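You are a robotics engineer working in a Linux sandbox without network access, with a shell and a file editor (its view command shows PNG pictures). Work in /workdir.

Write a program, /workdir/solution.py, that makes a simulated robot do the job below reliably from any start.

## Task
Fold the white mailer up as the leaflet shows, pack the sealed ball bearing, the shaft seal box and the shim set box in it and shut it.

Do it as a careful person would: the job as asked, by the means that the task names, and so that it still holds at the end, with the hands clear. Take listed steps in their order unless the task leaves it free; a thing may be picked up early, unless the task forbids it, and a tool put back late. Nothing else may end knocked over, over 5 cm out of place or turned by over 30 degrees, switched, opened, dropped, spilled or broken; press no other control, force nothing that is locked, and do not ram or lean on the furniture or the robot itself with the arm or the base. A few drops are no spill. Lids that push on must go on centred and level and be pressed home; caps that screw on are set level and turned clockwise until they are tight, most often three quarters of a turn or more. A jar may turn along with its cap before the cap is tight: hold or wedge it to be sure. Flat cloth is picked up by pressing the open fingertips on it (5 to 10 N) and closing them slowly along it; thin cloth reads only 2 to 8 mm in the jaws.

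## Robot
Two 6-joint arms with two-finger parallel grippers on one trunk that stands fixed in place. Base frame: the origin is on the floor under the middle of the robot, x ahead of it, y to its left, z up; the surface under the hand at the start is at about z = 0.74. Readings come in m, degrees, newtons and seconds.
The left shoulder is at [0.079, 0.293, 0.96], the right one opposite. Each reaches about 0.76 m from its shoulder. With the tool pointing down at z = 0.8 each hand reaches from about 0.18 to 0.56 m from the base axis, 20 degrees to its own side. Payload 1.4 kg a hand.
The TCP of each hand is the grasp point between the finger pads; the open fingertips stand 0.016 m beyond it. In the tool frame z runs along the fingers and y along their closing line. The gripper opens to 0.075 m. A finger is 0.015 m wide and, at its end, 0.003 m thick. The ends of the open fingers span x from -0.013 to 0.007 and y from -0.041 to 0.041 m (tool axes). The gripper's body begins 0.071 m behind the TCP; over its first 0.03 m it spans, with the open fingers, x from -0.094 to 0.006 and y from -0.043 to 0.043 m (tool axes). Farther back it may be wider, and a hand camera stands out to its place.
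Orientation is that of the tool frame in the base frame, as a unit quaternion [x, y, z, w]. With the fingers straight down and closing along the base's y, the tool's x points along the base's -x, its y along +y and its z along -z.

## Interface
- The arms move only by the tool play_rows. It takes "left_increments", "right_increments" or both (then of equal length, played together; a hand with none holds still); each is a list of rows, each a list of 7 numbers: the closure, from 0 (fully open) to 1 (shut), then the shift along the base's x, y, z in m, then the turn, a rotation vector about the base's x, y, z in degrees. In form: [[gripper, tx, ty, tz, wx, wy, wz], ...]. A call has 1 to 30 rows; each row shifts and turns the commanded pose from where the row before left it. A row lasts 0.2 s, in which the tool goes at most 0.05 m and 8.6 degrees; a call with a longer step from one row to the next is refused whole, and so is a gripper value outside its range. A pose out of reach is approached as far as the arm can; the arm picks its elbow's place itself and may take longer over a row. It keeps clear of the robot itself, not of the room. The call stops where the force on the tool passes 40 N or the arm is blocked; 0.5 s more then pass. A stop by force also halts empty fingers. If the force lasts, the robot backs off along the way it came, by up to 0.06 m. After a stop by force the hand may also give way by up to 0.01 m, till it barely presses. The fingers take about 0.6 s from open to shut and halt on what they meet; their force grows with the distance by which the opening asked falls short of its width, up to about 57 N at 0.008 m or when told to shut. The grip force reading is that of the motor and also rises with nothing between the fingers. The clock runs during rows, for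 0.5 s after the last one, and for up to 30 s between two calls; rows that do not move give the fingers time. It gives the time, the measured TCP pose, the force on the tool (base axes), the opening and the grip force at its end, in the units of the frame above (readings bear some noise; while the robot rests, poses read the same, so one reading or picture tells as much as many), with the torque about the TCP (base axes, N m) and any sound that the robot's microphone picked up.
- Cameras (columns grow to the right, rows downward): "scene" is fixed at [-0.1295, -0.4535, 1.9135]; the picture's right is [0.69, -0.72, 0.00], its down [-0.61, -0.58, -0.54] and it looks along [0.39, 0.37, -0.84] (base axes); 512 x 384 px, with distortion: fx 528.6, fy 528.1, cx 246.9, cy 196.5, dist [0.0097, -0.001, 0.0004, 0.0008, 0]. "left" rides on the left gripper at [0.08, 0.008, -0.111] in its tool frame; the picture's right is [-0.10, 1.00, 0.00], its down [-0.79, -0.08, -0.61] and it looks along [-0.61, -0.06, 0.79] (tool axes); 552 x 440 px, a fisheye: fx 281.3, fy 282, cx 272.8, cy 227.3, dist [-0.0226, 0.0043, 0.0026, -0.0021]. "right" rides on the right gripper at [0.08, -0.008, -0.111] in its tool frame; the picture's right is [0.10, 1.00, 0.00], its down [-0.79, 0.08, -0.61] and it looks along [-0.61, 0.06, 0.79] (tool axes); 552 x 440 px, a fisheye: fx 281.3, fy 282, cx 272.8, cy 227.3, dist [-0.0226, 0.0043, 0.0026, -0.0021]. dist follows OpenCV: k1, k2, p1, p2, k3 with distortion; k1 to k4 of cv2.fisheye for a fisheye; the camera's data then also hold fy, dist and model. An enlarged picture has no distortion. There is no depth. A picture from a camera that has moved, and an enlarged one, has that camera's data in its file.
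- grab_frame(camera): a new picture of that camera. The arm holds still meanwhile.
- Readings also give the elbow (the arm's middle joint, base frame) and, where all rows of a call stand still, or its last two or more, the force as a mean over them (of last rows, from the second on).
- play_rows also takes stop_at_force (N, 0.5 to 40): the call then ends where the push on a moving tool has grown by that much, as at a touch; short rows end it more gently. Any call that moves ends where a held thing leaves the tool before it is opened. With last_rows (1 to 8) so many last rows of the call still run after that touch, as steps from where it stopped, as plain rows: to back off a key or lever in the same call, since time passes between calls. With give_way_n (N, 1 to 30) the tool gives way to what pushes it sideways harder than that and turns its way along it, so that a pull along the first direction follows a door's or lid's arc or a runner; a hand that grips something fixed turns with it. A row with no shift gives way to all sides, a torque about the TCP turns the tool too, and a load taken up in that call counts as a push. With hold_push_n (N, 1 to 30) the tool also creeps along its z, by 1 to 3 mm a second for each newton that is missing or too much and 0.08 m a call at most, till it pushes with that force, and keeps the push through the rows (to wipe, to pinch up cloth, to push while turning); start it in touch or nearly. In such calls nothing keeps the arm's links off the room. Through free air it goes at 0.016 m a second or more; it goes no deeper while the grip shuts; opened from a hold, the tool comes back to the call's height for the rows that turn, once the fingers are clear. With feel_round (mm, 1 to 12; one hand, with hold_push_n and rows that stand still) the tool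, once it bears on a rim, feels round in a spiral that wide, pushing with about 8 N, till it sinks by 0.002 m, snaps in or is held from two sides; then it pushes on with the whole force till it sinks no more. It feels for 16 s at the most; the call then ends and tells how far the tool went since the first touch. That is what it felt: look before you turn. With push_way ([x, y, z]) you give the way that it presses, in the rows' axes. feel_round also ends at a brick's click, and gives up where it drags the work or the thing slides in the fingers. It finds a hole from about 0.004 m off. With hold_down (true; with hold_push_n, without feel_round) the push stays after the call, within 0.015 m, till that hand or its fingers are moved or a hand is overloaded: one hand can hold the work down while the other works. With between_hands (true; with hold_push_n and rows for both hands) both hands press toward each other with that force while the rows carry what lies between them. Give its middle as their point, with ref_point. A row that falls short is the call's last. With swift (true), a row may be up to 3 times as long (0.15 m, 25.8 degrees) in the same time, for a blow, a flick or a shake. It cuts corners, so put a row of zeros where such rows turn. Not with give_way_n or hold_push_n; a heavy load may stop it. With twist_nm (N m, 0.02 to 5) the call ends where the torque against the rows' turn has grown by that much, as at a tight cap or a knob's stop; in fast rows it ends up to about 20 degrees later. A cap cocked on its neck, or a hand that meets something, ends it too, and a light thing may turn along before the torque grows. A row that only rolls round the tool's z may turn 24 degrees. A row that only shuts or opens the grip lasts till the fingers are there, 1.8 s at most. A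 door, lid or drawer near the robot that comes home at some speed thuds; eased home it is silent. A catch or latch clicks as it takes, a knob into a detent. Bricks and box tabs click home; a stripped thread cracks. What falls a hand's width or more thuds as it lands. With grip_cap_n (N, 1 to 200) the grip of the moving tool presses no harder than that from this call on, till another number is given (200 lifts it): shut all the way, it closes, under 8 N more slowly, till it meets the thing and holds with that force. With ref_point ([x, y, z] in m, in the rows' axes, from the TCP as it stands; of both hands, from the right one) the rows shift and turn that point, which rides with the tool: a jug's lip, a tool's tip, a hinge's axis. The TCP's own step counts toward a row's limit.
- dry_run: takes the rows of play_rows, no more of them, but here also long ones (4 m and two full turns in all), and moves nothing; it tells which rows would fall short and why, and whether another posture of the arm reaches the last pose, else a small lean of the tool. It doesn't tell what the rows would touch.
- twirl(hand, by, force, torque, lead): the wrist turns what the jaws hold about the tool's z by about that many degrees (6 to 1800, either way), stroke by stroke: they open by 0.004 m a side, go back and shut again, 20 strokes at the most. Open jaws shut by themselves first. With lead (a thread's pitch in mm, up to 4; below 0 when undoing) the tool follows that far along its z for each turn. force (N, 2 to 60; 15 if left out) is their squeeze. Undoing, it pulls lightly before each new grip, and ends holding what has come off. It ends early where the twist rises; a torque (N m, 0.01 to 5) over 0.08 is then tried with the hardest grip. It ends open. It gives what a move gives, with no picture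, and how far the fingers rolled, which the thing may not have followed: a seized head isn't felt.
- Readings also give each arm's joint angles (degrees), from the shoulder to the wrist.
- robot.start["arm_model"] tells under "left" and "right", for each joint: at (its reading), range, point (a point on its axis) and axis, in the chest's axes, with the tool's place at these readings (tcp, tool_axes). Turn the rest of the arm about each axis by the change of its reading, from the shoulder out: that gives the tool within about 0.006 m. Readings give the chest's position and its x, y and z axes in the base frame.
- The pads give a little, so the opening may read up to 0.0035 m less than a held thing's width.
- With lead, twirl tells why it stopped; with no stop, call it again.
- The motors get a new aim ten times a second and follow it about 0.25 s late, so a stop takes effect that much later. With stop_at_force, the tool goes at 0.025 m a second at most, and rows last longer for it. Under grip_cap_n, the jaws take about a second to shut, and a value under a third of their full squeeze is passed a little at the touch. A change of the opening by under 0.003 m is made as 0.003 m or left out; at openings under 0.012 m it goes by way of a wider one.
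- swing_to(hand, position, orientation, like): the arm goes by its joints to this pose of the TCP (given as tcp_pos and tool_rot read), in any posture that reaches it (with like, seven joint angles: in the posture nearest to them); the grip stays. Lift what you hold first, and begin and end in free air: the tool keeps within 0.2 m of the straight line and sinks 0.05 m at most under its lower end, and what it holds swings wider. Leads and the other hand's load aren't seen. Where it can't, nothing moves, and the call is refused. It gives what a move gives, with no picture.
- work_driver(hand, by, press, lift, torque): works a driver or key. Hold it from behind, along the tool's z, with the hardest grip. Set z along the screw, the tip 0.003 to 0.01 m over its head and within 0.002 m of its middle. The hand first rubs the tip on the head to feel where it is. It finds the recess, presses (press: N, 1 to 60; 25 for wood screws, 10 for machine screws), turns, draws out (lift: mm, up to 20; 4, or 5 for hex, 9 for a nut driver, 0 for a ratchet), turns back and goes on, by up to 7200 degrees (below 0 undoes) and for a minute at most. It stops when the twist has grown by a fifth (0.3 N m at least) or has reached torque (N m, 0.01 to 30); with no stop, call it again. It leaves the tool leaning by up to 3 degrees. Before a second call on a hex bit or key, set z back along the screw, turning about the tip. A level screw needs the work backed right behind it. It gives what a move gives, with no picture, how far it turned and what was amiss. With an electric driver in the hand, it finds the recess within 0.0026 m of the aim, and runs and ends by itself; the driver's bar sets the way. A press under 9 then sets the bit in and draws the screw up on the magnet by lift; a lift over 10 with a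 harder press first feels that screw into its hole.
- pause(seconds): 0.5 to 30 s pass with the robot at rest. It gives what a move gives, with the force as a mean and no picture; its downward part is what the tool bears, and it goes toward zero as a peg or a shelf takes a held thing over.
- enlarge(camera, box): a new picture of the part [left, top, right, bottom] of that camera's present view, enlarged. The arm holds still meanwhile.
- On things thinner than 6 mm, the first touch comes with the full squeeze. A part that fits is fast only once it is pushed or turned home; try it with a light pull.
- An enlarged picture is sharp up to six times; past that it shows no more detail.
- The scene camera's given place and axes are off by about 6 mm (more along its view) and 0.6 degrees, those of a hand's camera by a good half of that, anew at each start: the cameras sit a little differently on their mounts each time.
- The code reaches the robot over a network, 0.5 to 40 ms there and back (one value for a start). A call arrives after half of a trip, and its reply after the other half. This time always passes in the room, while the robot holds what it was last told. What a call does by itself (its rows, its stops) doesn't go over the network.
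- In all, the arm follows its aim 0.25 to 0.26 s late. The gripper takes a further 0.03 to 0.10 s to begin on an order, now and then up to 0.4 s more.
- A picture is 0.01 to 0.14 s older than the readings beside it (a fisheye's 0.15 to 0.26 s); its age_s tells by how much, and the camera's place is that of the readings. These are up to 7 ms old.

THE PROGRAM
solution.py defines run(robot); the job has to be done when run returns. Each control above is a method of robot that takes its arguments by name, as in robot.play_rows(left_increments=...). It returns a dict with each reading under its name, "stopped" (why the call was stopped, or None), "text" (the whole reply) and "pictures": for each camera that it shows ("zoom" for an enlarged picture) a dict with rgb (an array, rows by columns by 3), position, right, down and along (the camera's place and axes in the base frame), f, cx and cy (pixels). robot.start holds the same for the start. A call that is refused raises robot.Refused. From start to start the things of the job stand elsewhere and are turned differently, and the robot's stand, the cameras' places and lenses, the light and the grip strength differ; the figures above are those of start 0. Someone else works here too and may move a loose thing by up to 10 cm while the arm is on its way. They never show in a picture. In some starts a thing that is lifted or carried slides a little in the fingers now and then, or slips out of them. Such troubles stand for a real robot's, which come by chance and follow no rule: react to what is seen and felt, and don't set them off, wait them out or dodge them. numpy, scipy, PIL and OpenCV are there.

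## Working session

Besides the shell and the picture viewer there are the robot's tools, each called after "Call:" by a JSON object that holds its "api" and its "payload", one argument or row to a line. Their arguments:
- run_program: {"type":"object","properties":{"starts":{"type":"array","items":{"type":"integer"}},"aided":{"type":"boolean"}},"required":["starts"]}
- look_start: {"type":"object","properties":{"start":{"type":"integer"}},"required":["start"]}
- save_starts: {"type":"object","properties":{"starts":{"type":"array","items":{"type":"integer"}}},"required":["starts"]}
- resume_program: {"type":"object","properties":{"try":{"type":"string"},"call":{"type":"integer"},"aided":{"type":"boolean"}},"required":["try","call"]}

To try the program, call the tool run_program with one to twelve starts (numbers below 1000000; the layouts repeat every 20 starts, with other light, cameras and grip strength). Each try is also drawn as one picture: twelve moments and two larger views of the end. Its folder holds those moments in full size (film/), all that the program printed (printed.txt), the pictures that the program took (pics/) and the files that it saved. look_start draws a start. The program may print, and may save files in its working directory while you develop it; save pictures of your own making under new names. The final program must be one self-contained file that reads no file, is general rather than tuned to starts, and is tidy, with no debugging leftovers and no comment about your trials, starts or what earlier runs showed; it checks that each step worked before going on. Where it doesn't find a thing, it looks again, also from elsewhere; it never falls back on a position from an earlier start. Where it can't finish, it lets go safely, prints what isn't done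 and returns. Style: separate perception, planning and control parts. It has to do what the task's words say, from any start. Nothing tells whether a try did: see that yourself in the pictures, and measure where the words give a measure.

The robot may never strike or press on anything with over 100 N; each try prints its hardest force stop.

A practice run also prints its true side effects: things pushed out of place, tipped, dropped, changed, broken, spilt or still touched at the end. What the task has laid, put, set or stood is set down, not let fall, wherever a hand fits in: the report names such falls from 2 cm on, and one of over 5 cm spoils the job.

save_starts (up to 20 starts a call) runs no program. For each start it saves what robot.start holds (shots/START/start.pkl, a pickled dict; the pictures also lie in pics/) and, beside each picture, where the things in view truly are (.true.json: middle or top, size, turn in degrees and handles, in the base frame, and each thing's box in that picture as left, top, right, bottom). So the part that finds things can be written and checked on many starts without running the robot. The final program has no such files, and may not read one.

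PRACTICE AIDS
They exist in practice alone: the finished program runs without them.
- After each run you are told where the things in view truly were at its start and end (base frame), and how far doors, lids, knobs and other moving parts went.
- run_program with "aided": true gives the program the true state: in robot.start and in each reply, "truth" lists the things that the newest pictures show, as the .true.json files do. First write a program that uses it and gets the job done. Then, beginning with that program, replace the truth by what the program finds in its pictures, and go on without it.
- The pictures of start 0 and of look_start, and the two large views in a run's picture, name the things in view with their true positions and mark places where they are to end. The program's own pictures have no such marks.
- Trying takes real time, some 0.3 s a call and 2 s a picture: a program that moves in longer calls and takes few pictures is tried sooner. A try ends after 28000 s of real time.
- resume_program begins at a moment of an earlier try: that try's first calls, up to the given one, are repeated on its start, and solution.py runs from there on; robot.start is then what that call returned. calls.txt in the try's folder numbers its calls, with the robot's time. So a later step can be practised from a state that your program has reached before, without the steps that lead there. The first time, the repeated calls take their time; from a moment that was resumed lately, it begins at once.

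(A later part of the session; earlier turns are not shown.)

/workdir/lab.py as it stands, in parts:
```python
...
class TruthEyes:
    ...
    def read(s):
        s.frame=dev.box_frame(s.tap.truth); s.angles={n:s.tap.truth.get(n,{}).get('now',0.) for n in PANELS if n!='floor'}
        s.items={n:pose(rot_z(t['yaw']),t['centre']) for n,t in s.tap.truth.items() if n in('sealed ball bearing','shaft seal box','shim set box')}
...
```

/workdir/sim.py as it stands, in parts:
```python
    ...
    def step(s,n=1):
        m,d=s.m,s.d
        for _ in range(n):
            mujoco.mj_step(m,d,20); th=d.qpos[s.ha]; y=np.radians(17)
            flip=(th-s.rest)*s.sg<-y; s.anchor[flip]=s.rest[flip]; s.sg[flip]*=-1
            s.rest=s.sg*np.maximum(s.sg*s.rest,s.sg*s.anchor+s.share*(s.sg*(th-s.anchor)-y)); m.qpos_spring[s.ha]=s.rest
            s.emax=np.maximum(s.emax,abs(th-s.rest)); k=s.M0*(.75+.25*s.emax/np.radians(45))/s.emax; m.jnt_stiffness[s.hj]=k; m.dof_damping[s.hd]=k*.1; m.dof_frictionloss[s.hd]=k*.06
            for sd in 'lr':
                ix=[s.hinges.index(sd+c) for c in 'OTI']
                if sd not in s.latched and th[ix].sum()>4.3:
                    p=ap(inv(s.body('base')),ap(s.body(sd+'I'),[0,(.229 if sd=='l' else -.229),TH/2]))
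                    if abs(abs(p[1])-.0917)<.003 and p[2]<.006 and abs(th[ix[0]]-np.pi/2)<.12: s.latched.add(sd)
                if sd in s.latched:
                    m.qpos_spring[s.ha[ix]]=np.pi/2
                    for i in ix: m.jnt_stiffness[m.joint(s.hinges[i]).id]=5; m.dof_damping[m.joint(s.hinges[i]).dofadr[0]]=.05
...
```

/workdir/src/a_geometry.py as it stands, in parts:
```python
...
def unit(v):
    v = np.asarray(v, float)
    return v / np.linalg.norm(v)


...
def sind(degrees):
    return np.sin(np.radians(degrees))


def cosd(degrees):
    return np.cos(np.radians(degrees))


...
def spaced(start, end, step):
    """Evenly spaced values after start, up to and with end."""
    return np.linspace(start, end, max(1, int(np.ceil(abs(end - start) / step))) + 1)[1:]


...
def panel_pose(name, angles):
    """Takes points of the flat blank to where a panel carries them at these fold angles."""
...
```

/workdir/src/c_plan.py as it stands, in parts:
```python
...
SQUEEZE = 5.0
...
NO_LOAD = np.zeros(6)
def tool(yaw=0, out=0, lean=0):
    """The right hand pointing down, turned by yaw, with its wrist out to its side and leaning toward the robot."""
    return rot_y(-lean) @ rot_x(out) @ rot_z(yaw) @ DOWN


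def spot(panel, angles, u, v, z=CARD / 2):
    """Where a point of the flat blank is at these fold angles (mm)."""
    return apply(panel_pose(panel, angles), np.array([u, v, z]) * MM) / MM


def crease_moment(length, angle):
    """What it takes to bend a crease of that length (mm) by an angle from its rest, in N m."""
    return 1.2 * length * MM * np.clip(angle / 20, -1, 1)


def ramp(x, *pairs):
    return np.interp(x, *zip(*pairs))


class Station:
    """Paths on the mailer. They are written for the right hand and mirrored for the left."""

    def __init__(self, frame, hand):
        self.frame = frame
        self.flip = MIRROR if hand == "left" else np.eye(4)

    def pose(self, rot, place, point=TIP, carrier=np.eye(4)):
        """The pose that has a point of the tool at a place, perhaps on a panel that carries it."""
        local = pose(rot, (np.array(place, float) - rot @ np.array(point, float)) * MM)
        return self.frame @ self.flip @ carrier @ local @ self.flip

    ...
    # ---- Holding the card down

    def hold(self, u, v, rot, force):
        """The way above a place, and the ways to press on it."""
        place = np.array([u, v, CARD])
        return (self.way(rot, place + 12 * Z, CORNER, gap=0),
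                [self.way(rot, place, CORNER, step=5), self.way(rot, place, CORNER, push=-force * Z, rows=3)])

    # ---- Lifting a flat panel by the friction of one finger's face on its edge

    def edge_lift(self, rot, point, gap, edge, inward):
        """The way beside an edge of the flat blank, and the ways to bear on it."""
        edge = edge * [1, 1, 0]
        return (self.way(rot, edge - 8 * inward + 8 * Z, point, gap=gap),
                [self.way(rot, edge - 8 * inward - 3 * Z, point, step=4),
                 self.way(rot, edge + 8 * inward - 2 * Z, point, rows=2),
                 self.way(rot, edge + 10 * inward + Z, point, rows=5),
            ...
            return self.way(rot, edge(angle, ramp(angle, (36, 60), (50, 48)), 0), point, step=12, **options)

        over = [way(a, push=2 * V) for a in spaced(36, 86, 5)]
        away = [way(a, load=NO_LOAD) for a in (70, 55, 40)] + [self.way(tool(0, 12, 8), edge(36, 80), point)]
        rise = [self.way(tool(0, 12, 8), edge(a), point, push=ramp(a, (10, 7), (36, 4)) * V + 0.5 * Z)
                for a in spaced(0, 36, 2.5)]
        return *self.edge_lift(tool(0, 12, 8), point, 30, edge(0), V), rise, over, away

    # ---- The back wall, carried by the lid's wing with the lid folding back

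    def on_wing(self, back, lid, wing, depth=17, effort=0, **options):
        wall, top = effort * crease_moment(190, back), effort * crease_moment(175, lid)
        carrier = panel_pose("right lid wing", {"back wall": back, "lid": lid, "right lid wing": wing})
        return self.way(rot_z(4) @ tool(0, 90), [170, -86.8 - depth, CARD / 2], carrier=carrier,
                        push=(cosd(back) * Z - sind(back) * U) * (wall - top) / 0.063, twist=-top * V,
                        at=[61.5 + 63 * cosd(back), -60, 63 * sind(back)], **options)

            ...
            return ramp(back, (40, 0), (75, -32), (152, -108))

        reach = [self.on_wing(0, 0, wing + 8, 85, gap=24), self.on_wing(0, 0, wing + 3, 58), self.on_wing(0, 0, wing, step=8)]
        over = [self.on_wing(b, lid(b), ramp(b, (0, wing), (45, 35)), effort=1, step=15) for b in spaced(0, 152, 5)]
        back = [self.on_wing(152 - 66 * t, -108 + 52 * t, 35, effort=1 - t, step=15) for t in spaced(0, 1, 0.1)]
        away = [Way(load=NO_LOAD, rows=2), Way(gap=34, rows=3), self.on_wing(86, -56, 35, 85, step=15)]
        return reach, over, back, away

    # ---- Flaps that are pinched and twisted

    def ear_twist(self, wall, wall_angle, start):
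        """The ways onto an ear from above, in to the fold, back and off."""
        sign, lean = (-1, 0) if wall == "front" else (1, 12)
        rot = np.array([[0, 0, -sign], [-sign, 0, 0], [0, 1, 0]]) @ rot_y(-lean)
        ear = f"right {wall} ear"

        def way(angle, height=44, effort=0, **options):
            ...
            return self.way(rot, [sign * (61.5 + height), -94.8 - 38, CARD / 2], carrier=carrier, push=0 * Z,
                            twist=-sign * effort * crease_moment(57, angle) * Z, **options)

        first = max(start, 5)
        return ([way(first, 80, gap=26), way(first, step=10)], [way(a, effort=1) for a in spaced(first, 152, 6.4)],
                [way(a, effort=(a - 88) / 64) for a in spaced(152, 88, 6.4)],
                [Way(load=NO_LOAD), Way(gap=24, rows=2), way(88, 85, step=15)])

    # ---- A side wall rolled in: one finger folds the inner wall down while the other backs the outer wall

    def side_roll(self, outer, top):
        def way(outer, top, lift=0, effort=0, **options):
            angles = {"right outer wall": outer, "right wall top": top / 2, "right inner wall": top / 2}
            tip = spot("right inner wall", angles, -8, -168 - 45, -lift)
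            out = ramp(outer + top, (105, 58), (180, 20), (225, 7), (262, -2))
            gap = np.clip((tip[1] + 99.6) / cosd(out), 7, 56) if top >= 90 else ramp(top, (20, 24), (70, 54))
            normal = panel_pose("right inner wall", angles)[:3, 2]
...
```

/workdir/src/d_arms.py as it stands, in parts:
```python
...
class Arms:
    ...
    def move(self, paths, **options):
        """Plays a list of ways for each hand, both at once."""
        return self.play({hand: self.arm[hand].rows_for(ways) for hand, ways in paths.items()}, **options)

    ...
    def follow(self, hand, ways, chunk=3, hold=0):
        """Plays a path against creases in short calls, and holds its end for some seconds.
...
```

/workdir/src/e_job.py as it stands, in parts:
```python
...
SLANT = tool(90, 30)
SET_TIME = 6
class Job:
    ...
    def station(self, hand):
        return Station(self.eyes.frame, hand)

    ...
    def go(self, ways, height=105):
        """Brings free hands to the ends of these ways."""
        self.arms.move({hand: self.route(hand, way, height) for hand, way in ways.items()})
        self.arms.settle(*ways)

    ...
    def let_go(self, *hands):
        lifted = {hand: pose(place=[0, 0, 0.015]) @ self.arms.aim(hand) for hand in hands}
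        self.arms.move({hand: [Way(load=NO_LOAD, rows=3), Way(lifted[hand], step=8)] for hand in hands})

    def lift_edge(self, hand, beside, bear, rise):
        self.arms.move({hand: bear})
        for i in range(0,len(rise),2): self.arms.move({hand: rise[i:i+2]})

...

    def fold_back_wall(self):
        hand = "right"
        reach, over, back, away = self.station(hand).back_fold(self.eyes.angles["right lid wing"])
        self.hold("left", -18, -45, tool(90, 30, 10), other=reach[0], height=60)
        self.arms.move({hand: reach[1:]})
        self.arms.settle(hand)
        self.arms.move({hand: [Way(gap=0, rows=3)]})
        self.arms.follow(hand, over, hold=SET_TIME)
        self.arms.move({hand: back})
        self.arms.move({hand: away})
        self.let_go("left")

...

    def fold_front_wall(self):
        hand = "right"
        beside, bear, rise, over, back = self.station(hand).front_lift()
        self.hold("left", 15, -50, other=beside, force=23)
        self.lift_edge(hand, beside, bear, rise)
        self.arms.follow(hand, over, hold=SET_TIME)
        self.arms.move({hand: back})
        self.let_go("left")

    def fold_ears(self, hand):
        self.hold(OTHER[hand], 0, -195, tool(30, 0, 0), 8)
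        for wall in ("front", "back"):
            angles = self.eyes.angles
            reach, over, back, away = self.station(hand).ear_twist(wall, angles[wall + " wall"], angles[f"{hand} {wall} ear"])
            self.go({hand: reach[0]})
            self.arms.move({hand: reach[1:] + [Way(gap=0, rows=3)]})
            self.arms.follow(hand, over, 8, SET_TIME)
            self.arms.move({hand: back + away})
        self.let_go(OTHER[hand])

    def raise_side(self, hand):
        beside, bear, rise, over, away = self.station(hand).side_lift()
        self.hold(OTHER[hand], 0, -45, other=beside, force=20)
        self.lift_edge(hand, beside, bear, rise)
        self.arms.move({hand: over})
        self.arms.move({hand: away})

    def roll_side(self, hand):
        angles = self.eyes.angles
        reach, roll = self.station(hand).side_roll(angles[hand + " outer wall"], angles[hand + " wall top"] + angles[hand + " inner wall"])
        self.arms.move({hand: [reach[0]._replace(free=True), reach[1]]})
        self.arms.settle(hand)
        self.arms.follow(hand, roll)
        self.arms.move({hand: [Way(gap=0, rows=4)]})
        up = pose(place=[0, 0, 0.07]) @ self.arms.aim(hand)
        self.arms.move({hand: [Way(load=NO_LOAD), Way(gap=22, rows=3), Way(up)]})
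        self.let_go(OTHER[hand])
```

```bash
cd /workdir && python3 - <<'E'
p='src/c_plan.py'; s=open(p).read()
a=s.index('    # ---- Lifting a flat panel'); b=s.index('    # ---- The back wall')
s=s[:a]+'''    # ---- Prying a flat panel up by the friction of a fingertip on its edge, then swinging it from behind

    def pry(self, rot, gap, edge, inward, crease, top):
        """The way beside the edge, the ways to bear on it, the ways up along edge(angle), and the ways off."""
        point, flat = behind(rot, gap, inward), edge(0) * [1, 1, 0]
        bear = [self.way(rot, flat - 8 * inward - 3 * Z, point, step=4),
                self.way(rot, flat + 8 * inward - 2 * Z, point, rows=2),
                self.way(rot, flat + 10 * inward + Z, point, rows=5),
                self.way(rot, flat, point, rows=4, push=SQUEEZE * inward)]
        rise = []
        for angle in spaced(0, top, top / 10):
            across = unit(edge(angle + 1) - edge(angle))
            lift = crease_moment(crease, angle) / np.radians(1) ** -1 / (np.linalg.norm(edge(angle + 1) - edge(angle)) * MM)
            rise.append(self.way(rot, edge(angle), point, push=lift * across + SQUEEZE * (across[2] * inward - across @ inward * Z)))
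        off = [self.way(rot, edge(0.55 * top), point, push=2 * inward, rows=3),
               self.way(rot, edge(0.55 * top) - 14 * inward, point, load=NO_LOAD, rows=2)]
        return self.way(rot, flat - 8 * inward + 8 * Z, point, gap=gap), bear, rise, off

    def swing(self, rot, gap, hinge, inward, width, angle, effort=0, **options):
        """A finger behind a panel: the edge lies on the finger's face, from upright on its tip lies on the panel."""
        along, across = sind(angle) * Z - cosd(angle) * inward, cosd(angle) * Z + sind(angle) * inward
        place = np.array([*hinge, CARD / 2]) + width * along - CARD / 2 * across
        place += ramp(angle, (75, 10), (95, 0)) * unit(0.17 * inward - Z) - ramp(angle, (75, 0), (95, 13)) * along
        push = effort / (width * MM) * across + ramp(angle, (40, 2), (75, 0)) * inward
        return self.way(rot, place, behind(rot, gap, inward), gap=gap, **({"push": push} if effort else {}), **options)

    def wing_lift(self):
        rot, hinge, width = tool(0, 10, 20), (190, -86.8), 53.9

        def edge(angle):
            return spot("right lid wing", {"right lid wing": angle}, 190, -86.8 - width, 0)

        def way(angle, effort=0, more=0, **options):
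            return self.swing(rot, 56, hinge, V, width + more, angle, effort * crease_moment(110, angle), **options)

        under = [way(13, more=9, step=6), way(17, step=6)]
        away = [way(75, load=NO_LOAD, rows=2), way(45, step=15), way(35, more=25)]
        return self.pry(rot, 56, edge, V, 110, 42), under, [way(a, 1) for a in spaced(17, 105, 7.5)], away

    def front_lift(self):
        hinge, width = (-61.5, -70), 62.7

        def edge(angle):
            return spot("front wall", {"front wall": angle}, -61.5 - width, -70, 0)

        def way(angle, effort=0, more=0, **options):
            rot, gap = tool(90, ramp(angle, (15, 8), (100, 35)), 10), ramp(angle, (50, 56), (110, 36))
            return self.swing(rot, gap, hinge, U, width + more, angle, effort * crease_moment(190, angle), **options)

        under = [way(12, more=9, step=6), way(15, step=6)]
        away = [way(a, (a - 75) / 80) for a in spaced(152, 80, 9)] + [way(70, load=NO_LOAD, rows=2), way(70, more=30)]
        return self.pry(tool(90, 8, 10), 56, edge, U, 190, 40), under, [way(a, 1) for a in spaced(15, 152, 6.6)], away

    def side_lift(self):
        def edge(angle, back=0):
            top = ramp(angle, (0, 0), (30, 26), (85, 40))
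            angles = {"right outer wall": angle, "right wall top": top / 2, "right inner wall": top / 2}
            return spot("right inner wall", angles, 0, -228.9 + back, 0)

        def way(angle, **options):
            rot = tool(0, ramp(angle, (45, 10), (85, 30)), 8)
            place = edge(angle) + unit(0.17 * V - Z) * 12 if angle < 45 else edge(angle, 13)
            return self.way(rot, place, behind(rot, 40, V), gap=40, step=15, **options)

        under = [way(8), way(12)]
        away = [way(a, load=NO_LOAD) for a in (70, 55, 40, 28)]
        return self.pry(tool(0, 10, 8), 56, edge, V, 123, 30), under, [way(a, push=1.5 * V) for a in spaced(12, 86, 5)], away

'''+s[b:]
s=s.replace('''class Station:''','''def behind(rot, gap, inward):
    """The lower corner of the face of the open finger that pushes along inward."""
    return 7, -np.sign(rot[:, 1] @ inward) * gap / 2, 16


class Station:''')
s=s.replace("crease_moment(crease, angle) / np.radians(1) ** -1 / (np.linalg.norm(edge(angle + 1) - edge(angle)) * MM)","crease_moment(crease, angle) * np.radians(1) / (np.linalg.norm(edge(angle + 1) - edge(angle)) * MM)")
open(p,'w').write(s)
p='src/e_job.py'; s=open(p).read()
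a=s.index('    def lift_edge('); b=s.index('    def fold_back_wall(')
s=s[:a]+'''    def lift_panel(self, hand, plan, holder, hold=0):
        (beside, bear, rise, off), under, over, away = plan
        self.hold(OTHER[hand], *holder, other=beside, height=60)
        self.arms.move({hand: bear})
        self.arms.move({hand: rise})
        self.arms.move({hand: off + under})
        self.arms.follow(hand, over, hold=hold)
        self.arms.move({hand: away})

    def raise_wing(self):
        self.lift_panel("right", self.station("right").wing_lift(), (185, -60, tool(90, 38, 10), 15))
        self.let_go("left")

'''+s[b:]
a=s.index('    def fold_front_wall('); b=s.index('    def fold_ears(')
s=s[:a]+'''    def fold_front_wall(self):
        self.lift_panel("right", self.station("right").front_lift(), (20, -50, tool(90, 36), 23), SET_TIME)
        self.let_go("left")

'''+s[b:]
a=s.index('    def raise_side('); b=s.index('    def roll_side(')
s=s[:a]+'''    def raise_side(self, hand):
        self.lift_panel(hand, self.station(hand).side_lift(), (0, -45, SLANT, 20))

'''+s[b:]
open(p,'w').write(s)
E
python3 exp.py wing front -v 90,5 | cut -c1-220 | grep -v " x[01].* w2 "
```

```text
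-- wing
[1] go l(182,57,13) e(-2,2,-5) w-0 r(192,-124,9) e(-2,-3,-5) w56 box=331,-0,0,y0,t0 
[5] hold l(184,55,7) e(-1,-1,1) w-0  L|lm:15
[7] 47 r(194,-113,8) e(-0,0,1) w56 box=331,0,0,y0,t0 L|lm:17 rm|tb:9 rW|rm:5
[9] 48 r(193,-100,42) e(-1,0,-1) w56 RLW=41 L|lm:17 rW|rm:5
[11] 49 r(194,-110,12) e(0,-1,-0) w56 RLW=18 L|lm:17 rW|rm:4
[13] 50 x1.0 r(195,-97,36) e(1,4,5) w56 RLW=46 L|lm:17 rW|rm:3
[15] 50 x0.9 r(194,-79,48) e(0,6,3) w56 RLW=69 L|lm:19 rW|rm:3
[17] 50 x0.8 r(195,-71,50) e(1,-6,-0) w56 RLW=78 L|lm:16 rW|rm:3
[19] 50 x0.9 r(195,-57,51) e(1,-7,3) w56 RLW=94 L|lm:17 rW|rm:3
[21] 51 r(195,-125,44) e(1,-2,1) w56 RLW=51 L|lm:17 rW|rm:2
[22] let_go l(185,54,24) e(1,-1,2) w-0  L|lm:15
== wing done: call 22 t=25 RLW=51 box=331,0,0,y0,t0
-- back
[23] go l(-21,41,15) e(-3,1,-3) w-0 r(170,-133,74) e(0,-2,-0) w24  
[27] hold l(-18,41,6) e(0,1,0) w-0  b|lm:18
[29] 61 r(169,-97,13) e(-1,1,-1) w24  b|lm:19
[34] 63 r(169,-97,14) e(-1,0,-1) w2  b|lm:23 rW|rp:57 rW|rm:56
[66] 65 r(98,-105,93) e(-2,-5,-2) w2 BW=81 LBE=-3 L=-53 RBE=-3 box=329,0,0,y-3,t0 b|lm:26 rW|rp:58 rW|rm:58 lBE|lO:8 rBE|rO:8
[68] 66 r(81,-157,130) e(0,-1,1) w34 L=-58 RLW=44 box=329,0,0,y-2,t0 b|lm:21 rW|rp:57 rW|rm:57
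[69] let_go l(-17,41,21) e(1,1,1) w-0  b|lm:19
== back done: call 69 t=63 BW=82 LBE=-3 L=-58 RBE=-3 RLW=44 box=329,0,0,y-2,t0
-- drag
[70] go l(-7,143,13) e(-2,1,-2) w-0 r(-7,-142,13) e(-2,-0,-2) w-0  
[75] 74 l(-5,143,2) e(-1,0,-0) w-0 r(-4,-143,3) e(0,-1,0) w-0  lO|lp:5 lO|lm:8 rO|rp:7 rO|rm:5
[77] 77 l(33,144,3) e(7,1,0) w-0 r(43,-142,3) e(6,-1,0) w-0 BW=79 L=-60 RLW=46 box=370,0,0,y-1,t0 lO|lm:7 rO|rp:18 lO|lp:13 rO|rm:4
[78] let_go l(29,146,18) e(2,3,1) w-0 r(39,-143,18) e(2,-3,1) w-0  lO|lp:3 lO|lm:1 rO|rm:3
== drag done: call 78 t=77 BW=79 LBE=-3 L=-60 RBE=-3 RLW=46 box=370,0,0,y-1,t0
-- front
[79] go l(16,46,14) e(-4,1,-4) w-0 r(-107,-66,11) e(-2,-2,-2) w56  
[82] hold l(19,45,6) e(-1,-0,-0) w-0  b|lp:13 b|lm:10
[84] 47 r(-96,-65,7) e(1,-1,1) w56  b|lp:15 b|lm:11 rp|tb:15 F|rp:5
[86] 48 r(-79,-68,46) e(4,-4,-1) w56 FW=38 box=373,-1,0,y1,t0 b|lp:17 b|lm:15 F|rp:5
[88] 49 r(-93,-64,12) e(0,0,0) w56 FW=16 b|lp:12 b|lm:15 F|rp:3
[90] 50 x1.0 r(-77,-63,36) e(8,1,4) w56 FW=39 b|lp:14 b|lm:16 F|rp:3
[92] 50 x0.9 r(-63,-62,50) e(8,2,1) w55 FW=58 b|lp:16 b|lm:9 F|rp:4
[94] 50 x0.7 r(-57,-64,55) e(-2,0,-3) w48 FW=64 box=375,-3,0,y2,t0 b|lp:12 b|lm:17 F|rp:3
[96] 50 x0.8 r(-49,-63,57) e(-9,2,-1) w42 FW=75 b|lp:9 b|lm:16 F|rp:5
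[98] 50 x1.0 r(-28,-61,59) e(-2,4,5) w36 FW=100 b|lp:9 b|lm:16 F|rp:5
[100] 50 x1.0 r(-7,-61,51) e(4,4,6) w36 FW=125 b|lp:10 b|lm:16 F|rp:5
[102] 50 x1.0 r(4,-60,40) e(5,5,8) w36 FW=143 LFE=-8 RFE=-8 b|lp:9 b|lm:16 F|rp:7 lFE|lO:18 rFE|rO:18
[104] 50 x1.1 r(5,-60,40) e(6,5,8) w36  b|lp:10 b|lm:16 F|rp:7 lFE|lO:13 rFE|rO:13
[106] 50 x1.2 r(4,-60,40) e(5,5,7) w36  b|lp:9 b|lm:16 F|rp:7 lFE|lO:13 rFE|rO:13
[108] 50 x1.2 r(5,-60,40) e(6,5,8) w36  b|lp:9 b|lm:16 F|rp:7 lFE|lO:13 rFE|rO:13
[110] 51 r(-68,-63,87) e(1,1,2) w49 FW=82 LFE=-3 RFE=-3 b|lp:10 b|lm:16 F|rp:4 lFE|lO:1 rFE|rO:1
[111] let_go l(20,43,23) e(0,-2,2) w-0  b|lp:8 b|lm:15
== front done: call 111 t=112 BW=79 FW=82 LBE=-3 LFE=-3 L=-60 RBE=-3 RFE=-3 RLW=46 box=375,-3,0,y2,t0
```

```bash
cd /workdir && python3 exp.py earsR earsL -v 30,35 | cut -c1-220
```

```text
-- earsR
[112] go l(3,193,12) e(-2,1,-2) w-0   WARN {'arms 27'}
[115] hold l(5,192,3) e(0,0,0) w-0  lI|lp:7 lI|lm:5
[116] go r(-72,-134,78) e(-2,-1,-3) w26 BW=82 FW=80 lI|lp:12 lI|lm:12
[120] 90 r(-57,-133,45) e(7,-1,-1) w1 BW=78 LFE=0 RBE=0 RFE=3 box=381,-0,1,y4,t0 lI|lp:8 lI|lm:13 rFE|rp:66 rFE|rm:50
[122] 91 x1.0 r(-30,-115,52) e(6,1,2) w2 BW=80 RFE=55 box=379,1,1,y3,t0 lI|lm:12 rFE|rp:62 rFE|rm:64 lI|lp:7
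[124] 91 x0.9 r(-25,-81,53) e(7,3,3) w2 RFE=106 box=379,0,0,y3,t0 lI|lp:8 lI|lm:13 rFE|rp:58 rFE|rm:62
[126] 91 x0.9 r(-44,-59,50) e(6,2,3) w2 RFE=151 box=380,-0,0,y3,t0 lI|lp:9 lI|lm:13 rFE|rp:62 rFE|rm:61
[128] 91 x1.0 r(-43,-59,50) e(7,2,2) w2 L=-58 box=380,-1,0,y4,t0 lI|lp:8 lI|lm:12 rFE|rp:58 rFE|rm:58
[130] 91 x1.1 r(-44,-59,50) e(6,2,3) w2  lI|lp:8 lI|lm:12 rFE|rp:57 rFE|rm:58
[132] 91 x1.1 r(-43,-59,50) e(7,2,3) w2 BW=82 lI|lp:8 lI|lm:12 rFE|rp:57 rFE|rm:58
[134] 92 r(-35,-95,93) e(1,1,2) w24 RFE=86 box=380,-1,0,y3,t0 lI|lp:9 lI|lm:12 rFE|rp:58 rFE|rm:57
[135] go r(73,-136,79) e(0,-3,-1) w26 BW=78 L=-61 lI|lp:9 lI|lm:12
[139] 90 r(79,-137,54) e(13,-5,9) w-0 BW=75 L=-64 RBE=2 RLW=44 lI|lp:9 lI|lm:12 rW|rm:7 rBE|rm:5
[141] 91 x1.0 r(41,-125,57) e(3,-9,7) w-0 BW=85 RBE=39 RLW=36 box=380,-1,1,y3,t0 lI|lp:8 lI|lm:12 rW|rm:1 rBE|rm:3
[143] 91 x1.1 r(34,-83,51) e(-0,0,-0) w-0 BW=82 L=-62 RBE=24 RLW=44 lI|lp:9 lI|lm:12 rW|rm:1 rBE|rm:3
[145] 91 x1.1 r(52,-61,48) e(0,1,0) w-0 L=-60 lI|lp:9 lI|lm:12
[147] 91 x1.1 r(52,-61,48) e(0,1,0) w-0 box=379,-1,1,y3,t0 lI|lp:8 lI|lm:12
[149] 91 x1.1 r(52,-61,48) e(0,1,0) w-0 L=-58 lI|lp:8 lI|lm:12
[151] 91 x1.1 r(52,-61,48) e(0,1,0) w-0  lI|lp:9 lI|lm:12
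[153] 92 r(41,-96,94) e(1,1,2) w24  lI|lp:9 lI|lm:12
[154] let_go l(7,194,19) e(2,2,2) w-0  lI|lp:7 lI|lm:10
== earsR done: call 154 t=170 BW=82 FW=79 LBE=-2 L=-59 RBE=24 RFE=86 RLW=44 box=379,-1,1,y3,t0
-- earsL
[155] go r(3,-194,12) e(-2,-2,-3) w-0  
[159] hold r(5,-192,3) e(0,0,0) w-0  rBE|rp:3 rI|rp:4 rI|rm:3
[160] go l(-72,137,78) e(-2,1,-2) w26 box=379,-1,0,y3,t0 rI|rp:7 rI|rm:7 REACH {'left': (0.009, [30, -1, 135, 37, 95, 116])}
[164] 90 l(-65,136,45) e(-0,1,-0) w2 LFE=7 rI|rp:7 rI|rm:7 lFE|lp:57 lFE|lm:57 REACH {'left': (0.007, [30, 10, 140, 21, 95, 116])}
[166] 91 x1.0 l(-37,118,51) e(1,2,0) w2 BW=80 LBE=-1 LFE=57 L=-60 RLW=47 box=378,-0,0,y4,t0 lFE|lp:62 lFE|lm:61 rI|rp:11 rI|rm:10 rBE|rp:6
[168] 91 x1.0 l(-30,83,53) e(4,-0,2) w2 LFE=108 box=379,1,1,y3,t0 lFE|lp:60 lFE|lm:62 rI|rp:10 rI|rm:11 rBE|rp:3
[170] 91 x1.0 l(-48,61,50) e(4,-0,2) w2 LFE=152 RFE=84 box=381,3,1,y3,t0 lFE|lp:60 lFE|lm:58 rBE|rp:4 rI|rp:6 rI|rm:9
[172] 91 x1.1 l(-47,62,49) e(5,1,1) w2 FW=78 box=382,3,1,y2,t0 lFE|lp:58 lFE|lm:57 rBE|rp:1 rI|rp:4 rI|rm:10
[174] 91 x1.2 l(-48,62,49) e(4,1,1) w2  lFE|lp:58 lFE|lm:57 rI|rp:6 rI|rm:12 rBE|rp:2
[176] 91 x1.3 l(-48,63,48) e(4,2,0) w2 box=382,4,0,y2,t0 lFE|lp:58 lFE|lm:57 rI|rp:5 rI|rm:11 rBE|rp:1
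[178] 92 l(-39,95,93) e(0,-1,1) w24 BW=78 LFE=87 box=379,3,0,y3,t0 lFE|lp:60 lFE|lm:60 rBE|rp:1 rI|rp:6 rI|rm:11
[179] go l(67,134,77) e(-2,2,-4) w26  rI|rp:4 rI|rm:9
[183] 90 l(65,132,47) e(1,-0,1) w2 BW=82 LBE=5 LLW=-3 rI|rp:4 rI|rm:9 lW|lp:2 lBE|lp:58 lBE|lm:56
[185] 91 x1.0 l(40,117,51) e(4,1,2) w2 LBE=57 box=380,3,1,y3,t0 lBE|lp:59 lBE|lm:59 rI|rp:6 rI|rm:11
[187] 91 x1.1 l(35,89,53) e(3,5,3) w2 LBE=108 box=379,4,1,y3,t1 lBE|lp:60 lBE|lm:59 rI|rp:4 rI|rm:9
[189] 91 x1.1 l(47,71,50) e(-3,9,2) w2 BW=80 LBE=151 RBE=22 box=375,4,1,y4,t0 lBE|lp:60 lBE|lm:58 rI|rp:5 rI|rm:10
[191] 91 x1.3 l(45,71,50) e(-5,10,2) w2 FW=80 L=-62 box=372,4,1,y5,t0 lBE|lp:59 lBE|lm:59 rI|rp:5 rI|rm:11
[193] 91 x1.5 l(44,72,50) e(-6,10,3) w2 box=372,3,1,y5,t0 lBE|lp:59 lBE|lm:56 rI|rp:4 rI|rm:9
[195] 91 x1.7 l(45,71,51) e(-5,10,3) w2  lBE|lp:59 lBE|lm:58 rI|rp:5 rI|rm:10
[197] 91 x1.9 l(45,71,50) e(-6,10,3) w2  lBE|lp:59 lBE|lm:58 rI|rp:5 rI|rm:10
[199] 91 x2.0 l(44,71,50) e(-6,9,3) w2  lBE|lp:59 lBE|lm:58 rI|rp:5 rI|rm:9
[201] 91 x2.2 l(45,70,51) e(-5,9,3) w2  lBE|lp:59 lBE|lm:58 rI|rp:6 rI|rm:10
[203] 91 x2.2 l(45,70,51) e(-5,9,4) w2 box=373,3,1,y5,t1 lBE|lp:59 lBE|lm:61 rI|rp:9 rI|rm:12
[205] 92 l(37,97,93) e(1,0,2) w24 BW=78 LBE=87 box=374,2,0,y5,t0 lBE|lp:60 lBE|lm:59 rI|rp:7 rI|rm:10
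[206] let_go r(6,-188,19) e(1,4,1) w-0  rI|rp:4 rI|rm:7
== earsL done: call 206 t=230 BW=78 FW=80 LBE=87 LFE=86 LLW=-2 L=-61 RBE=22 RFE=83 RLW=48 box=374,2,0,y5,t0
```

View /workdir/tmp/a.png

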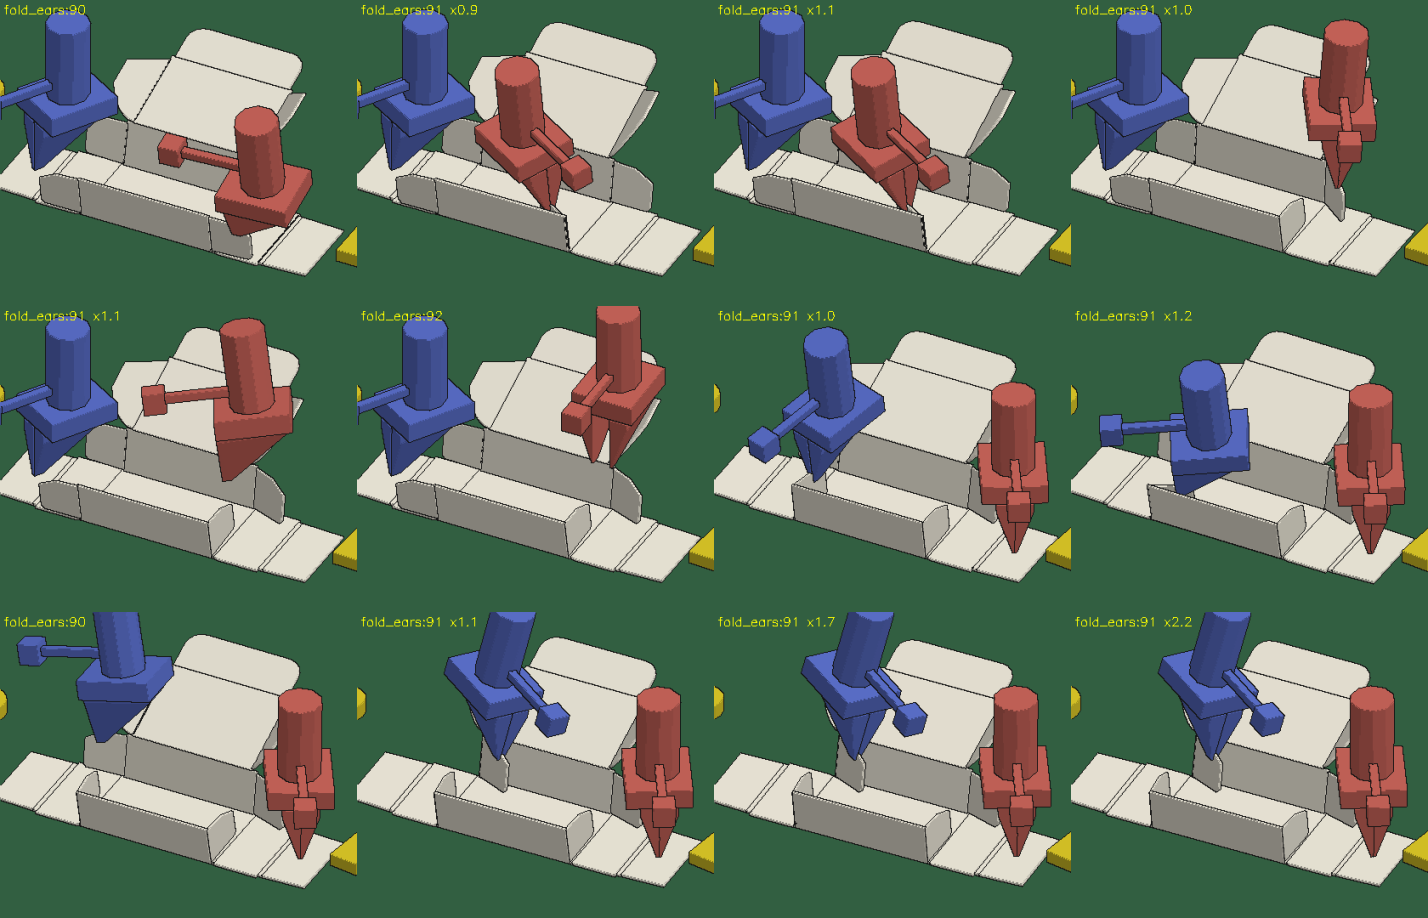

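```bash
cd /workdir && python3 - <<'E'
p='src/c_plan.py'; s=open(p).read()
a=s.index('    # ---- Flaps that are pinched'); b=s.index('    # ---- A side wall rolled')
s=s[:a]+'''    # ---- An ear pushed round from behind, far enough to spring back to a right angle

    def ear_push(self, wall, wall_angle, start):
        sign, rot, ear = -1 if wall == "front" else 1, tool(90, 42), f"right {wall} ear"

        def way(angle, effort=0, clear=0, height=38, **options):
            angles = {wall + " wall": wall_angle + 5 * effort * cosd(angle), ear: angle}
            push = effort * crease_moment(57, angle) / 0.038 * panel_pose(ear, angles)[:3, 2]
            return self.way(rot, spot(ear, angles, sign * (61.5 + height), -94.8 - 36, -8 - clear), gap=0, push=push, **options)

        above = way(start, clear=9)
        above.pose[:3, 3] -= 0.045 * above.pose[:3, 2]
        return ([above, way(start, clear=9, step=12)], [way(a, 1) for a in spaced(start, 156, 10)],
                [way(a, max(0, a - 84) / 72) for a in spaced(156, 72, 14)] + [way(72, clear=25, height=60)])

'''+s[b:]
open(p,'w').write(s)
p='src/e_job.py'; s=open(p).read()
a=s.index('    def fold_ears('); b=s.index('    def raise_side(')
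s=s[:a]+'''    def fold_ears(self, hand):
        self.hold(OTHER[hand], 0, -45, SLANT, 15)
        for wall in ("front", "back"):
            angles = self.eyes.angles
            reach, over, away = self.station(hand).ear_push(wall, angles[wall + " wall"], angles[f"{hand} {wall} ear"])
            self.go({hand: reach[0]}, 85)
            self.arms.move({hand: reach[1:]})
            self.arms.follow(hand, over, 4, 2)
            self.arms.move({hand: away})
        self.let_go(OTHER[hand])

'''+s[b:]
open(p,'w').write(s)
p='sim.py'; s=open(p).read()
s=s.replace("m.dof_damping[s.hd]=k*.1;","m.dof_damping[s.hd]=k*.1+2e-3;")
open(p,'w').write(s)
E
python3 exp.py earsR earsL -v 30,35 | cut -c1-220
```

```text
-- earsR
[112] go l(-3,40,14) e(-3,1,-3) w-0   WARN {'arms 13'}
[116] hold l(0,40,6) e(0,1,0) w-0  b|lp:9 b|lm:6
[117] go r(-88,-160,68) e(-2,-0,-1) w-0  b|lp:11 b|lm:8
[122] 90 r(-87,-130,36) e(-0,-0,-0) w-0  b|lp:11 b|lm:8
[124] 91 x1.0 r(-54,-131,38) e(-4,-2,-2) w-0 FW=96 RFE=16 b|lp:11 b|lm:8 rFE|rm:2
[126] 91 x1.1 r(-48,-131,39) e(-15,-18,-4) w-0 FW=104 ROW=-3 RWT=2 box=375,-3,1,y2,t1 b|lp:16 b|lm:11 rFE|rm:8 rFE|rO:13
[128] 91 x1.5 r(-48,-130,39) e(-14,-18,-4) w-0  b|lp:16 b|lm:10 rFE|rm:8 rFE|rO:12
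[130] 91 x2.0 r(-48,-129,39) e(-14,-17,-4) w-0  b|lp:16 b|lm:10 rFE|rm:8 rFE|rO:11
[132] 91 x2.2 r(-48,-129,38) e(-14,-17,-5) w-0  b|lp:16 b|lm:11 rFE|rm:7 rFE|rO:11
[134] 91 x2.2 r(-48,-128,38) e(-14,-16,-5) w-0  b|lp:16 b|lm:11 rFE|rm:7 rFE|rO:10
[136] 91 x2.2 r(-43,-127,38) e(-10,-40,-7) w-0 FW=111 ROW=-5 RWT=4 box=375,-2,2,y2,t1 b|lp:16 b|lm:11 rFE|rm:13 rFE|rO:23
[138] 91 x2.2 r(-53,-109,37) e(-20,-22,-8) w-0 FW=106 LFE=0 RFE=11 ROW=-2 RWT=2 box=376,-2,1,y2,t0 b|lp:15 b|lm:10 rFE|rm:12 rFE|rO:20
[140] 91 x2.2 r(-54,-106,38) e(-21,-19,-8) w-0  b|lp:13 b|lm:7 rFE|rm:5 rFE|rO:6
[142] 91 x2.2 r(-54,-105,37) e(-22,-18,-8) w-0  b|lp:12 b|lm:7 rFE|rm:5 rFE|rO:5
[144] 91 x2.2 r(-54,-103,37) e(-22,-16,-8) w-0  b|lp:12 b|lm:7 rFE|rm:4 rFE|rO:4
[146] 91 x2.2 r(-62,-102,37) e(-15,-37,-6) w-0 FW=99 RFE=6 ROW=0 box=376,-0,0,y2,t0 b|lp:14 b|lm:8 F|rm:18 rFE|rm:2 rFE|rO:10
[148] 91 x2.2 r(-63,-102,37) e(-15,-37,-6) w-0  b|lp:14 b|lm:8 F|rm:18 rFE|rm:1
[150] 91 x2.2 r(-62,-102,37) e(-15,-36,-6) w-0  b|lp:14 b|lm:8 F|rm:18 rFE|rm:1
[152] 91 x2.2 r(-62,-103,37) e(-15,-37,-7) w-0  b|lp:14 b|lm:8 F|rm:17 rFE|rm:1
[154] 91 x2.2 r(-63,-102,37) e(-15,-36,-7) w-0  b|lp:14 b|lm:8 F|rm:17 rFE|rm:1
[156] 91 x2.2 r(-63,-102,36) e(-16,-37,-7) w-0 box=376,0,0,y2,t0 b|lp:14 b|lm:8 F|rm:17 rFE|rm:1
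[158] 91 x2.2 r(-64,-102,36) e(-16,-36,-7) w-0  b|lp:14 b|lm:8 F|rm:17 rFE|rm:1
[160] 91 x2.2 r(-64,-102,36) e(-16,-36,-7) w-0  b|lp:14 b|lm:8 F|rm:17 rFE|rm:1
[162] 91 x2.2 r(-65,-102,36) e(-17,-36,-8) w-0  b|lp:14 b|lm:8 F|rm:17 rFE|rm:1
[164] 91 x2.2 r(-65,-102,36) e(-17,-36,-8) w-0  b|lp:14 b|lm:8 F|rm:16 rFE|rm:1
[166] 92 r(-47,-136,67) e(-0,2,3) w-0 FW=82 RFE=3 box=379,-1,0,y3,t0 b|lp:16 b|lm:11 F|rm:11 rFE|rm:5 rFE|rO:10
[167] go r(87,-161,66) e(-1,-1,-2) w-0  b|lp:9 b|lm:11
[170] 90 r(90,-130,36) e(2,0,1) w-0  b|lp:9 b|lm:11
[172] 91 x1.0 r(60,-132,39) e(8,-3,-1) w-0 BW=96 L=-62 RBE=17 b|lp:11 b|lm:13 rBE|rp:3 rW|rm:1 rBE|rO:5
[174] 91 x1.2 r(57,-132,41) e(22,-20,-3) w-0 BW=99 RLW=49 box=379,-1,1,y3,t0 b|lp:12 b|lm:14 rBE|rp:4 rBE|rO:5 rW|rm:2
[176] 91 x1.7 r(58,-132,42) e(22,-20,-3) w-0  b|lp:11 b|lm:14 rBE|rp:5 rW|rm:1 rBE|rO:4
[178] 91 x2.2 r(57,-131,42) e(22,-19,-3) w-0  b|lp:12 b|lm:14 rBE|rp:5 rW|rm:1 rBE|rO:4
[180] 91 x2.2 r(57,-131,41) e(21,-19,-3) w-0  b|lp:12 b|lm:14 rBE|rp:6 rW|rm:1 rBE|rO:4
[182] 91 x2.2 r(57,-131,42) e(21,-18,-2) w-0 RLW=51 b|lp:12 b|lm:14 rBE|rp:6 rW|rm:1 rBE|rO:4
[184] 91 x2.2 r(54,-97,49) e(20,-10,3) w-0 BW=87 RBE=94 box=379,-0,0,y4,t0 b|lp:13 b|lm:14 rBE|rp:9 rBE|rO:6
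[186] 91 x2.2 r(78,-89,48) e(29,-23,4) w-0 BW=66 RBE=128 b|lp:10 b|lm:12 rBE|rm:7
[188] 91 x2.1 r(78,-89,48) e(29,-23,4) w-0  b|lp:10 b|lm:12 rBE|rm:6
[190] 92 r(51,-139,67) e(2,-0,2) w-0 BW=80 RBE=74 box=379,0,0,y4,t0 b|lp:10 b|lm:12 rBE|rm:4
[191] let_go l(4,43,22) e(4,3,1) w-0  b|lp:9 b|lm:11
== earsR done: call 191 t=167 BW=80 FW=82 LBE=-3 L=-61 RBE=74 RFE=3 RLW=51 RWT=2 box=379,0,0,y4,t0
-- earsL
[192] go r(-5,-39,14) e(-5,1,-4) w-0   WARN {'arms 3'}
[195] hold r(0,-40,6) e(0,-1,0) w-0  b|rp:7 b|rm:9 WARN {'arms 8', 'arms 10', 'arms 15'}
[196] go l(-86,161,69) e(-1,0,-1) w-0  b|rp:8 b|rm:10 WARN {'arms 23'}
[199] 90 l(-86,130,36) e(-0,-0,-0) w-0  b|rp:9 b|rm:10
[201] 91 x1.0 l(-53,132,38) e(-4,3,-2) w-0 FW=97 LFE=14 lFE|lp:2 b|rp:9 b|rm:11
[203] 91 x1.1 l(-47,131,38) e(-13,20,-5) w-0 FW=106 LOW=-3 LWT=2 box=379,-0,1,y4,t1 lFE|lp:8 b|rp:12 b|rm:15 lFE|lO:14
[205] 91 x1.6 l(-47,131,38) e(-13,19,-5) w-0  lFE|lp:7 b|rp:10 b|rm:14 lFE|lO:12 rFE|rO:1
[207] 91 x2.0 l(-47,131,37) e(-14,19,-6) w-0  lFE|lp:7 b|rp:10 b|rm:13 lFE|lO:11 rFE|rO:1
[209] 91 x2.2 l(-47,130,37) e(-14,18,-6) w-0  lFE|lp:7 b|rp:9 b|rm:12 lFE|lO:10 rFE|rO:1
[211] 91 x2.2 l(-47,129,37) e(-14,18,-6) w-0  lFE|lp:6 b|rp:9 b|rm:12 lFE|lO:9
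[213] 91 x2.2 l(-52,115,35) e(-20,28,-10) w-0 LFE=12 RFE=1 lFE|lp:15 b|rp:12 b|rm:15 lFE|lO:28 rFE|rO:17
[215] 91 x2.2 l(-56,106,35) e(-23,19,-10) w-0 LOW=-1 box=379,-0,1,y4,t0 lFE|lp:5 b|rp:8 b|rm:11 lFE|lO:7
[217] 91 x2.2 l(-56,105,34) e(-23,18,-11) w-0  lFE|lp:4 b|rp:8 b|rm:10 lFE|lO:5
[219] 91 x2.2 l(-56,105,34) e(-23,18,-11) w-0  F|lp:8 lFE|lp:2 b|rp:8 b|rm:10 lFE|lO:5
[221] 91 x2.2 l(-56,105,34) e(-23,18,-11) w-0 LFE=10 F|lp:7 lFE|lp:2 b|rp:8 b|rm:10 lFE|lO:4
[223] 91 x2.2 l(-63,105,34) e(-15,39,-9) w-0 FW=100 box=379,-1,0,y4,t0 F|lp:24 lFE|lp:3 b|rp:10 b|rm:12 lFE|lO:18
[225] 91 x2.2 l(-63,105,34) e(-15,39,-9) w-0  F|lp:21 b|rp:11 b|rm:13 lFE|lO:7
[227] 91 x2.2 l(-63,105,34) e(-16,40,-10) w-0 LFE=5 box=379,-2,0,y4,t0 F|lp:20 b|rp:11 b|rm:13 lFE|lO:2
[229] 91 x2.2 l(-63,105,34) e(-16,39,-10) w-0  F|lp:19 lFE|lp:1 b|rp:11 b|rm:13
[231] 91 x2.2 l(-64,105,33) e(-16,40,-10) w-0  F|lp:19 lFE|lp:1 b|rp:11 b|rm:13
[233] 91 x2.2 l(-64,105,33) e(-17,39,-10) w-0  F|lp:18 lFE|lp:1 b|rp:11 b|rm:13
[235] 91 x2.2 l(-65,105,33) e(-17,40,-11) w-0  F|lp:18 lFE|lp:1 b|rp:11 b|rm:13
[237] 91 x2.2 l(-65,105,33) e(-18,39,-11) w-0 FW=98 F|lp:18 lFE|lp:1 b|rp:11 b|rm:13
[239] 91 x2.2 l(-65,105,33) e(-18,39,-11) w-0  F|lp:18 lFE|lp:1 b|rp:11 b|rm:13
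[241] 91 x2.2 l(-66,105,33) e(-18,40,-11) w-0  F|lp:18 lFE|lp:1 b|rp:11 b|rm:13
[243] 92 l(-47,137,66) e(-0,-2,2) w-0 FW=82 LFE=3 box=381,-1,0,y3,t0 F|lp:12 lFE|lp:4 b|rp:15 b|rm:14 lFE|lO:10
[244] go l(87,162,66) e(-1,2,-2) w-0  b|rp:11 b|rm:9
[249] 90 l(87,129,35) e(-0,-1,-0) w-0  b|rp:11 b|rm:9
[251] 91 x1.0 l(55,128,39) e(4,-1,-2) w-0 BW=92 LBE=29 L=-60 lBE|lm:2 b|rp:11 b|rm:9 rBE|rO:2
[253] 91 x1.1 l(40,115,41) e(6,3,-3) w-0 LBE=65 lBE|lm:2 b|rp:11 b|rm:9 rBE|rO:1
[255] 91 x1.2 l(43,95,44) e(9,8,-2) w-0 BW=86 LBE=106 lBE|lm:2 b|rp:11 b|rm:9 lBE|lp:4
[257] 91 x1.3 l(64,81,43) e(15,16,-0) w-0 BW=72 LBE=148 lBE|lp:4 b|rp:11 b|rm:9
[259] 91 x1.3 l(65,81,44) e(16,15,-0) w-0  lBE|lp:3 b|rp:11 b|rm:9
[261] 92 l(50,138,67) e(2,-0,2) w-0 BW=82 LBE=84 lBE|lp:2 b|rp:11 b|rm:9
[262] let_go r(2,-40,22) e(2,-1,2) w-0  b|rp:11 b|rm:8
== earsL done: call 262 t=218 BW=82 FW=82 LBE=84 LFE=3 LWT=2 L=-60 RBE=73 RLW=50 box=381,-1,0,y3,t0
```

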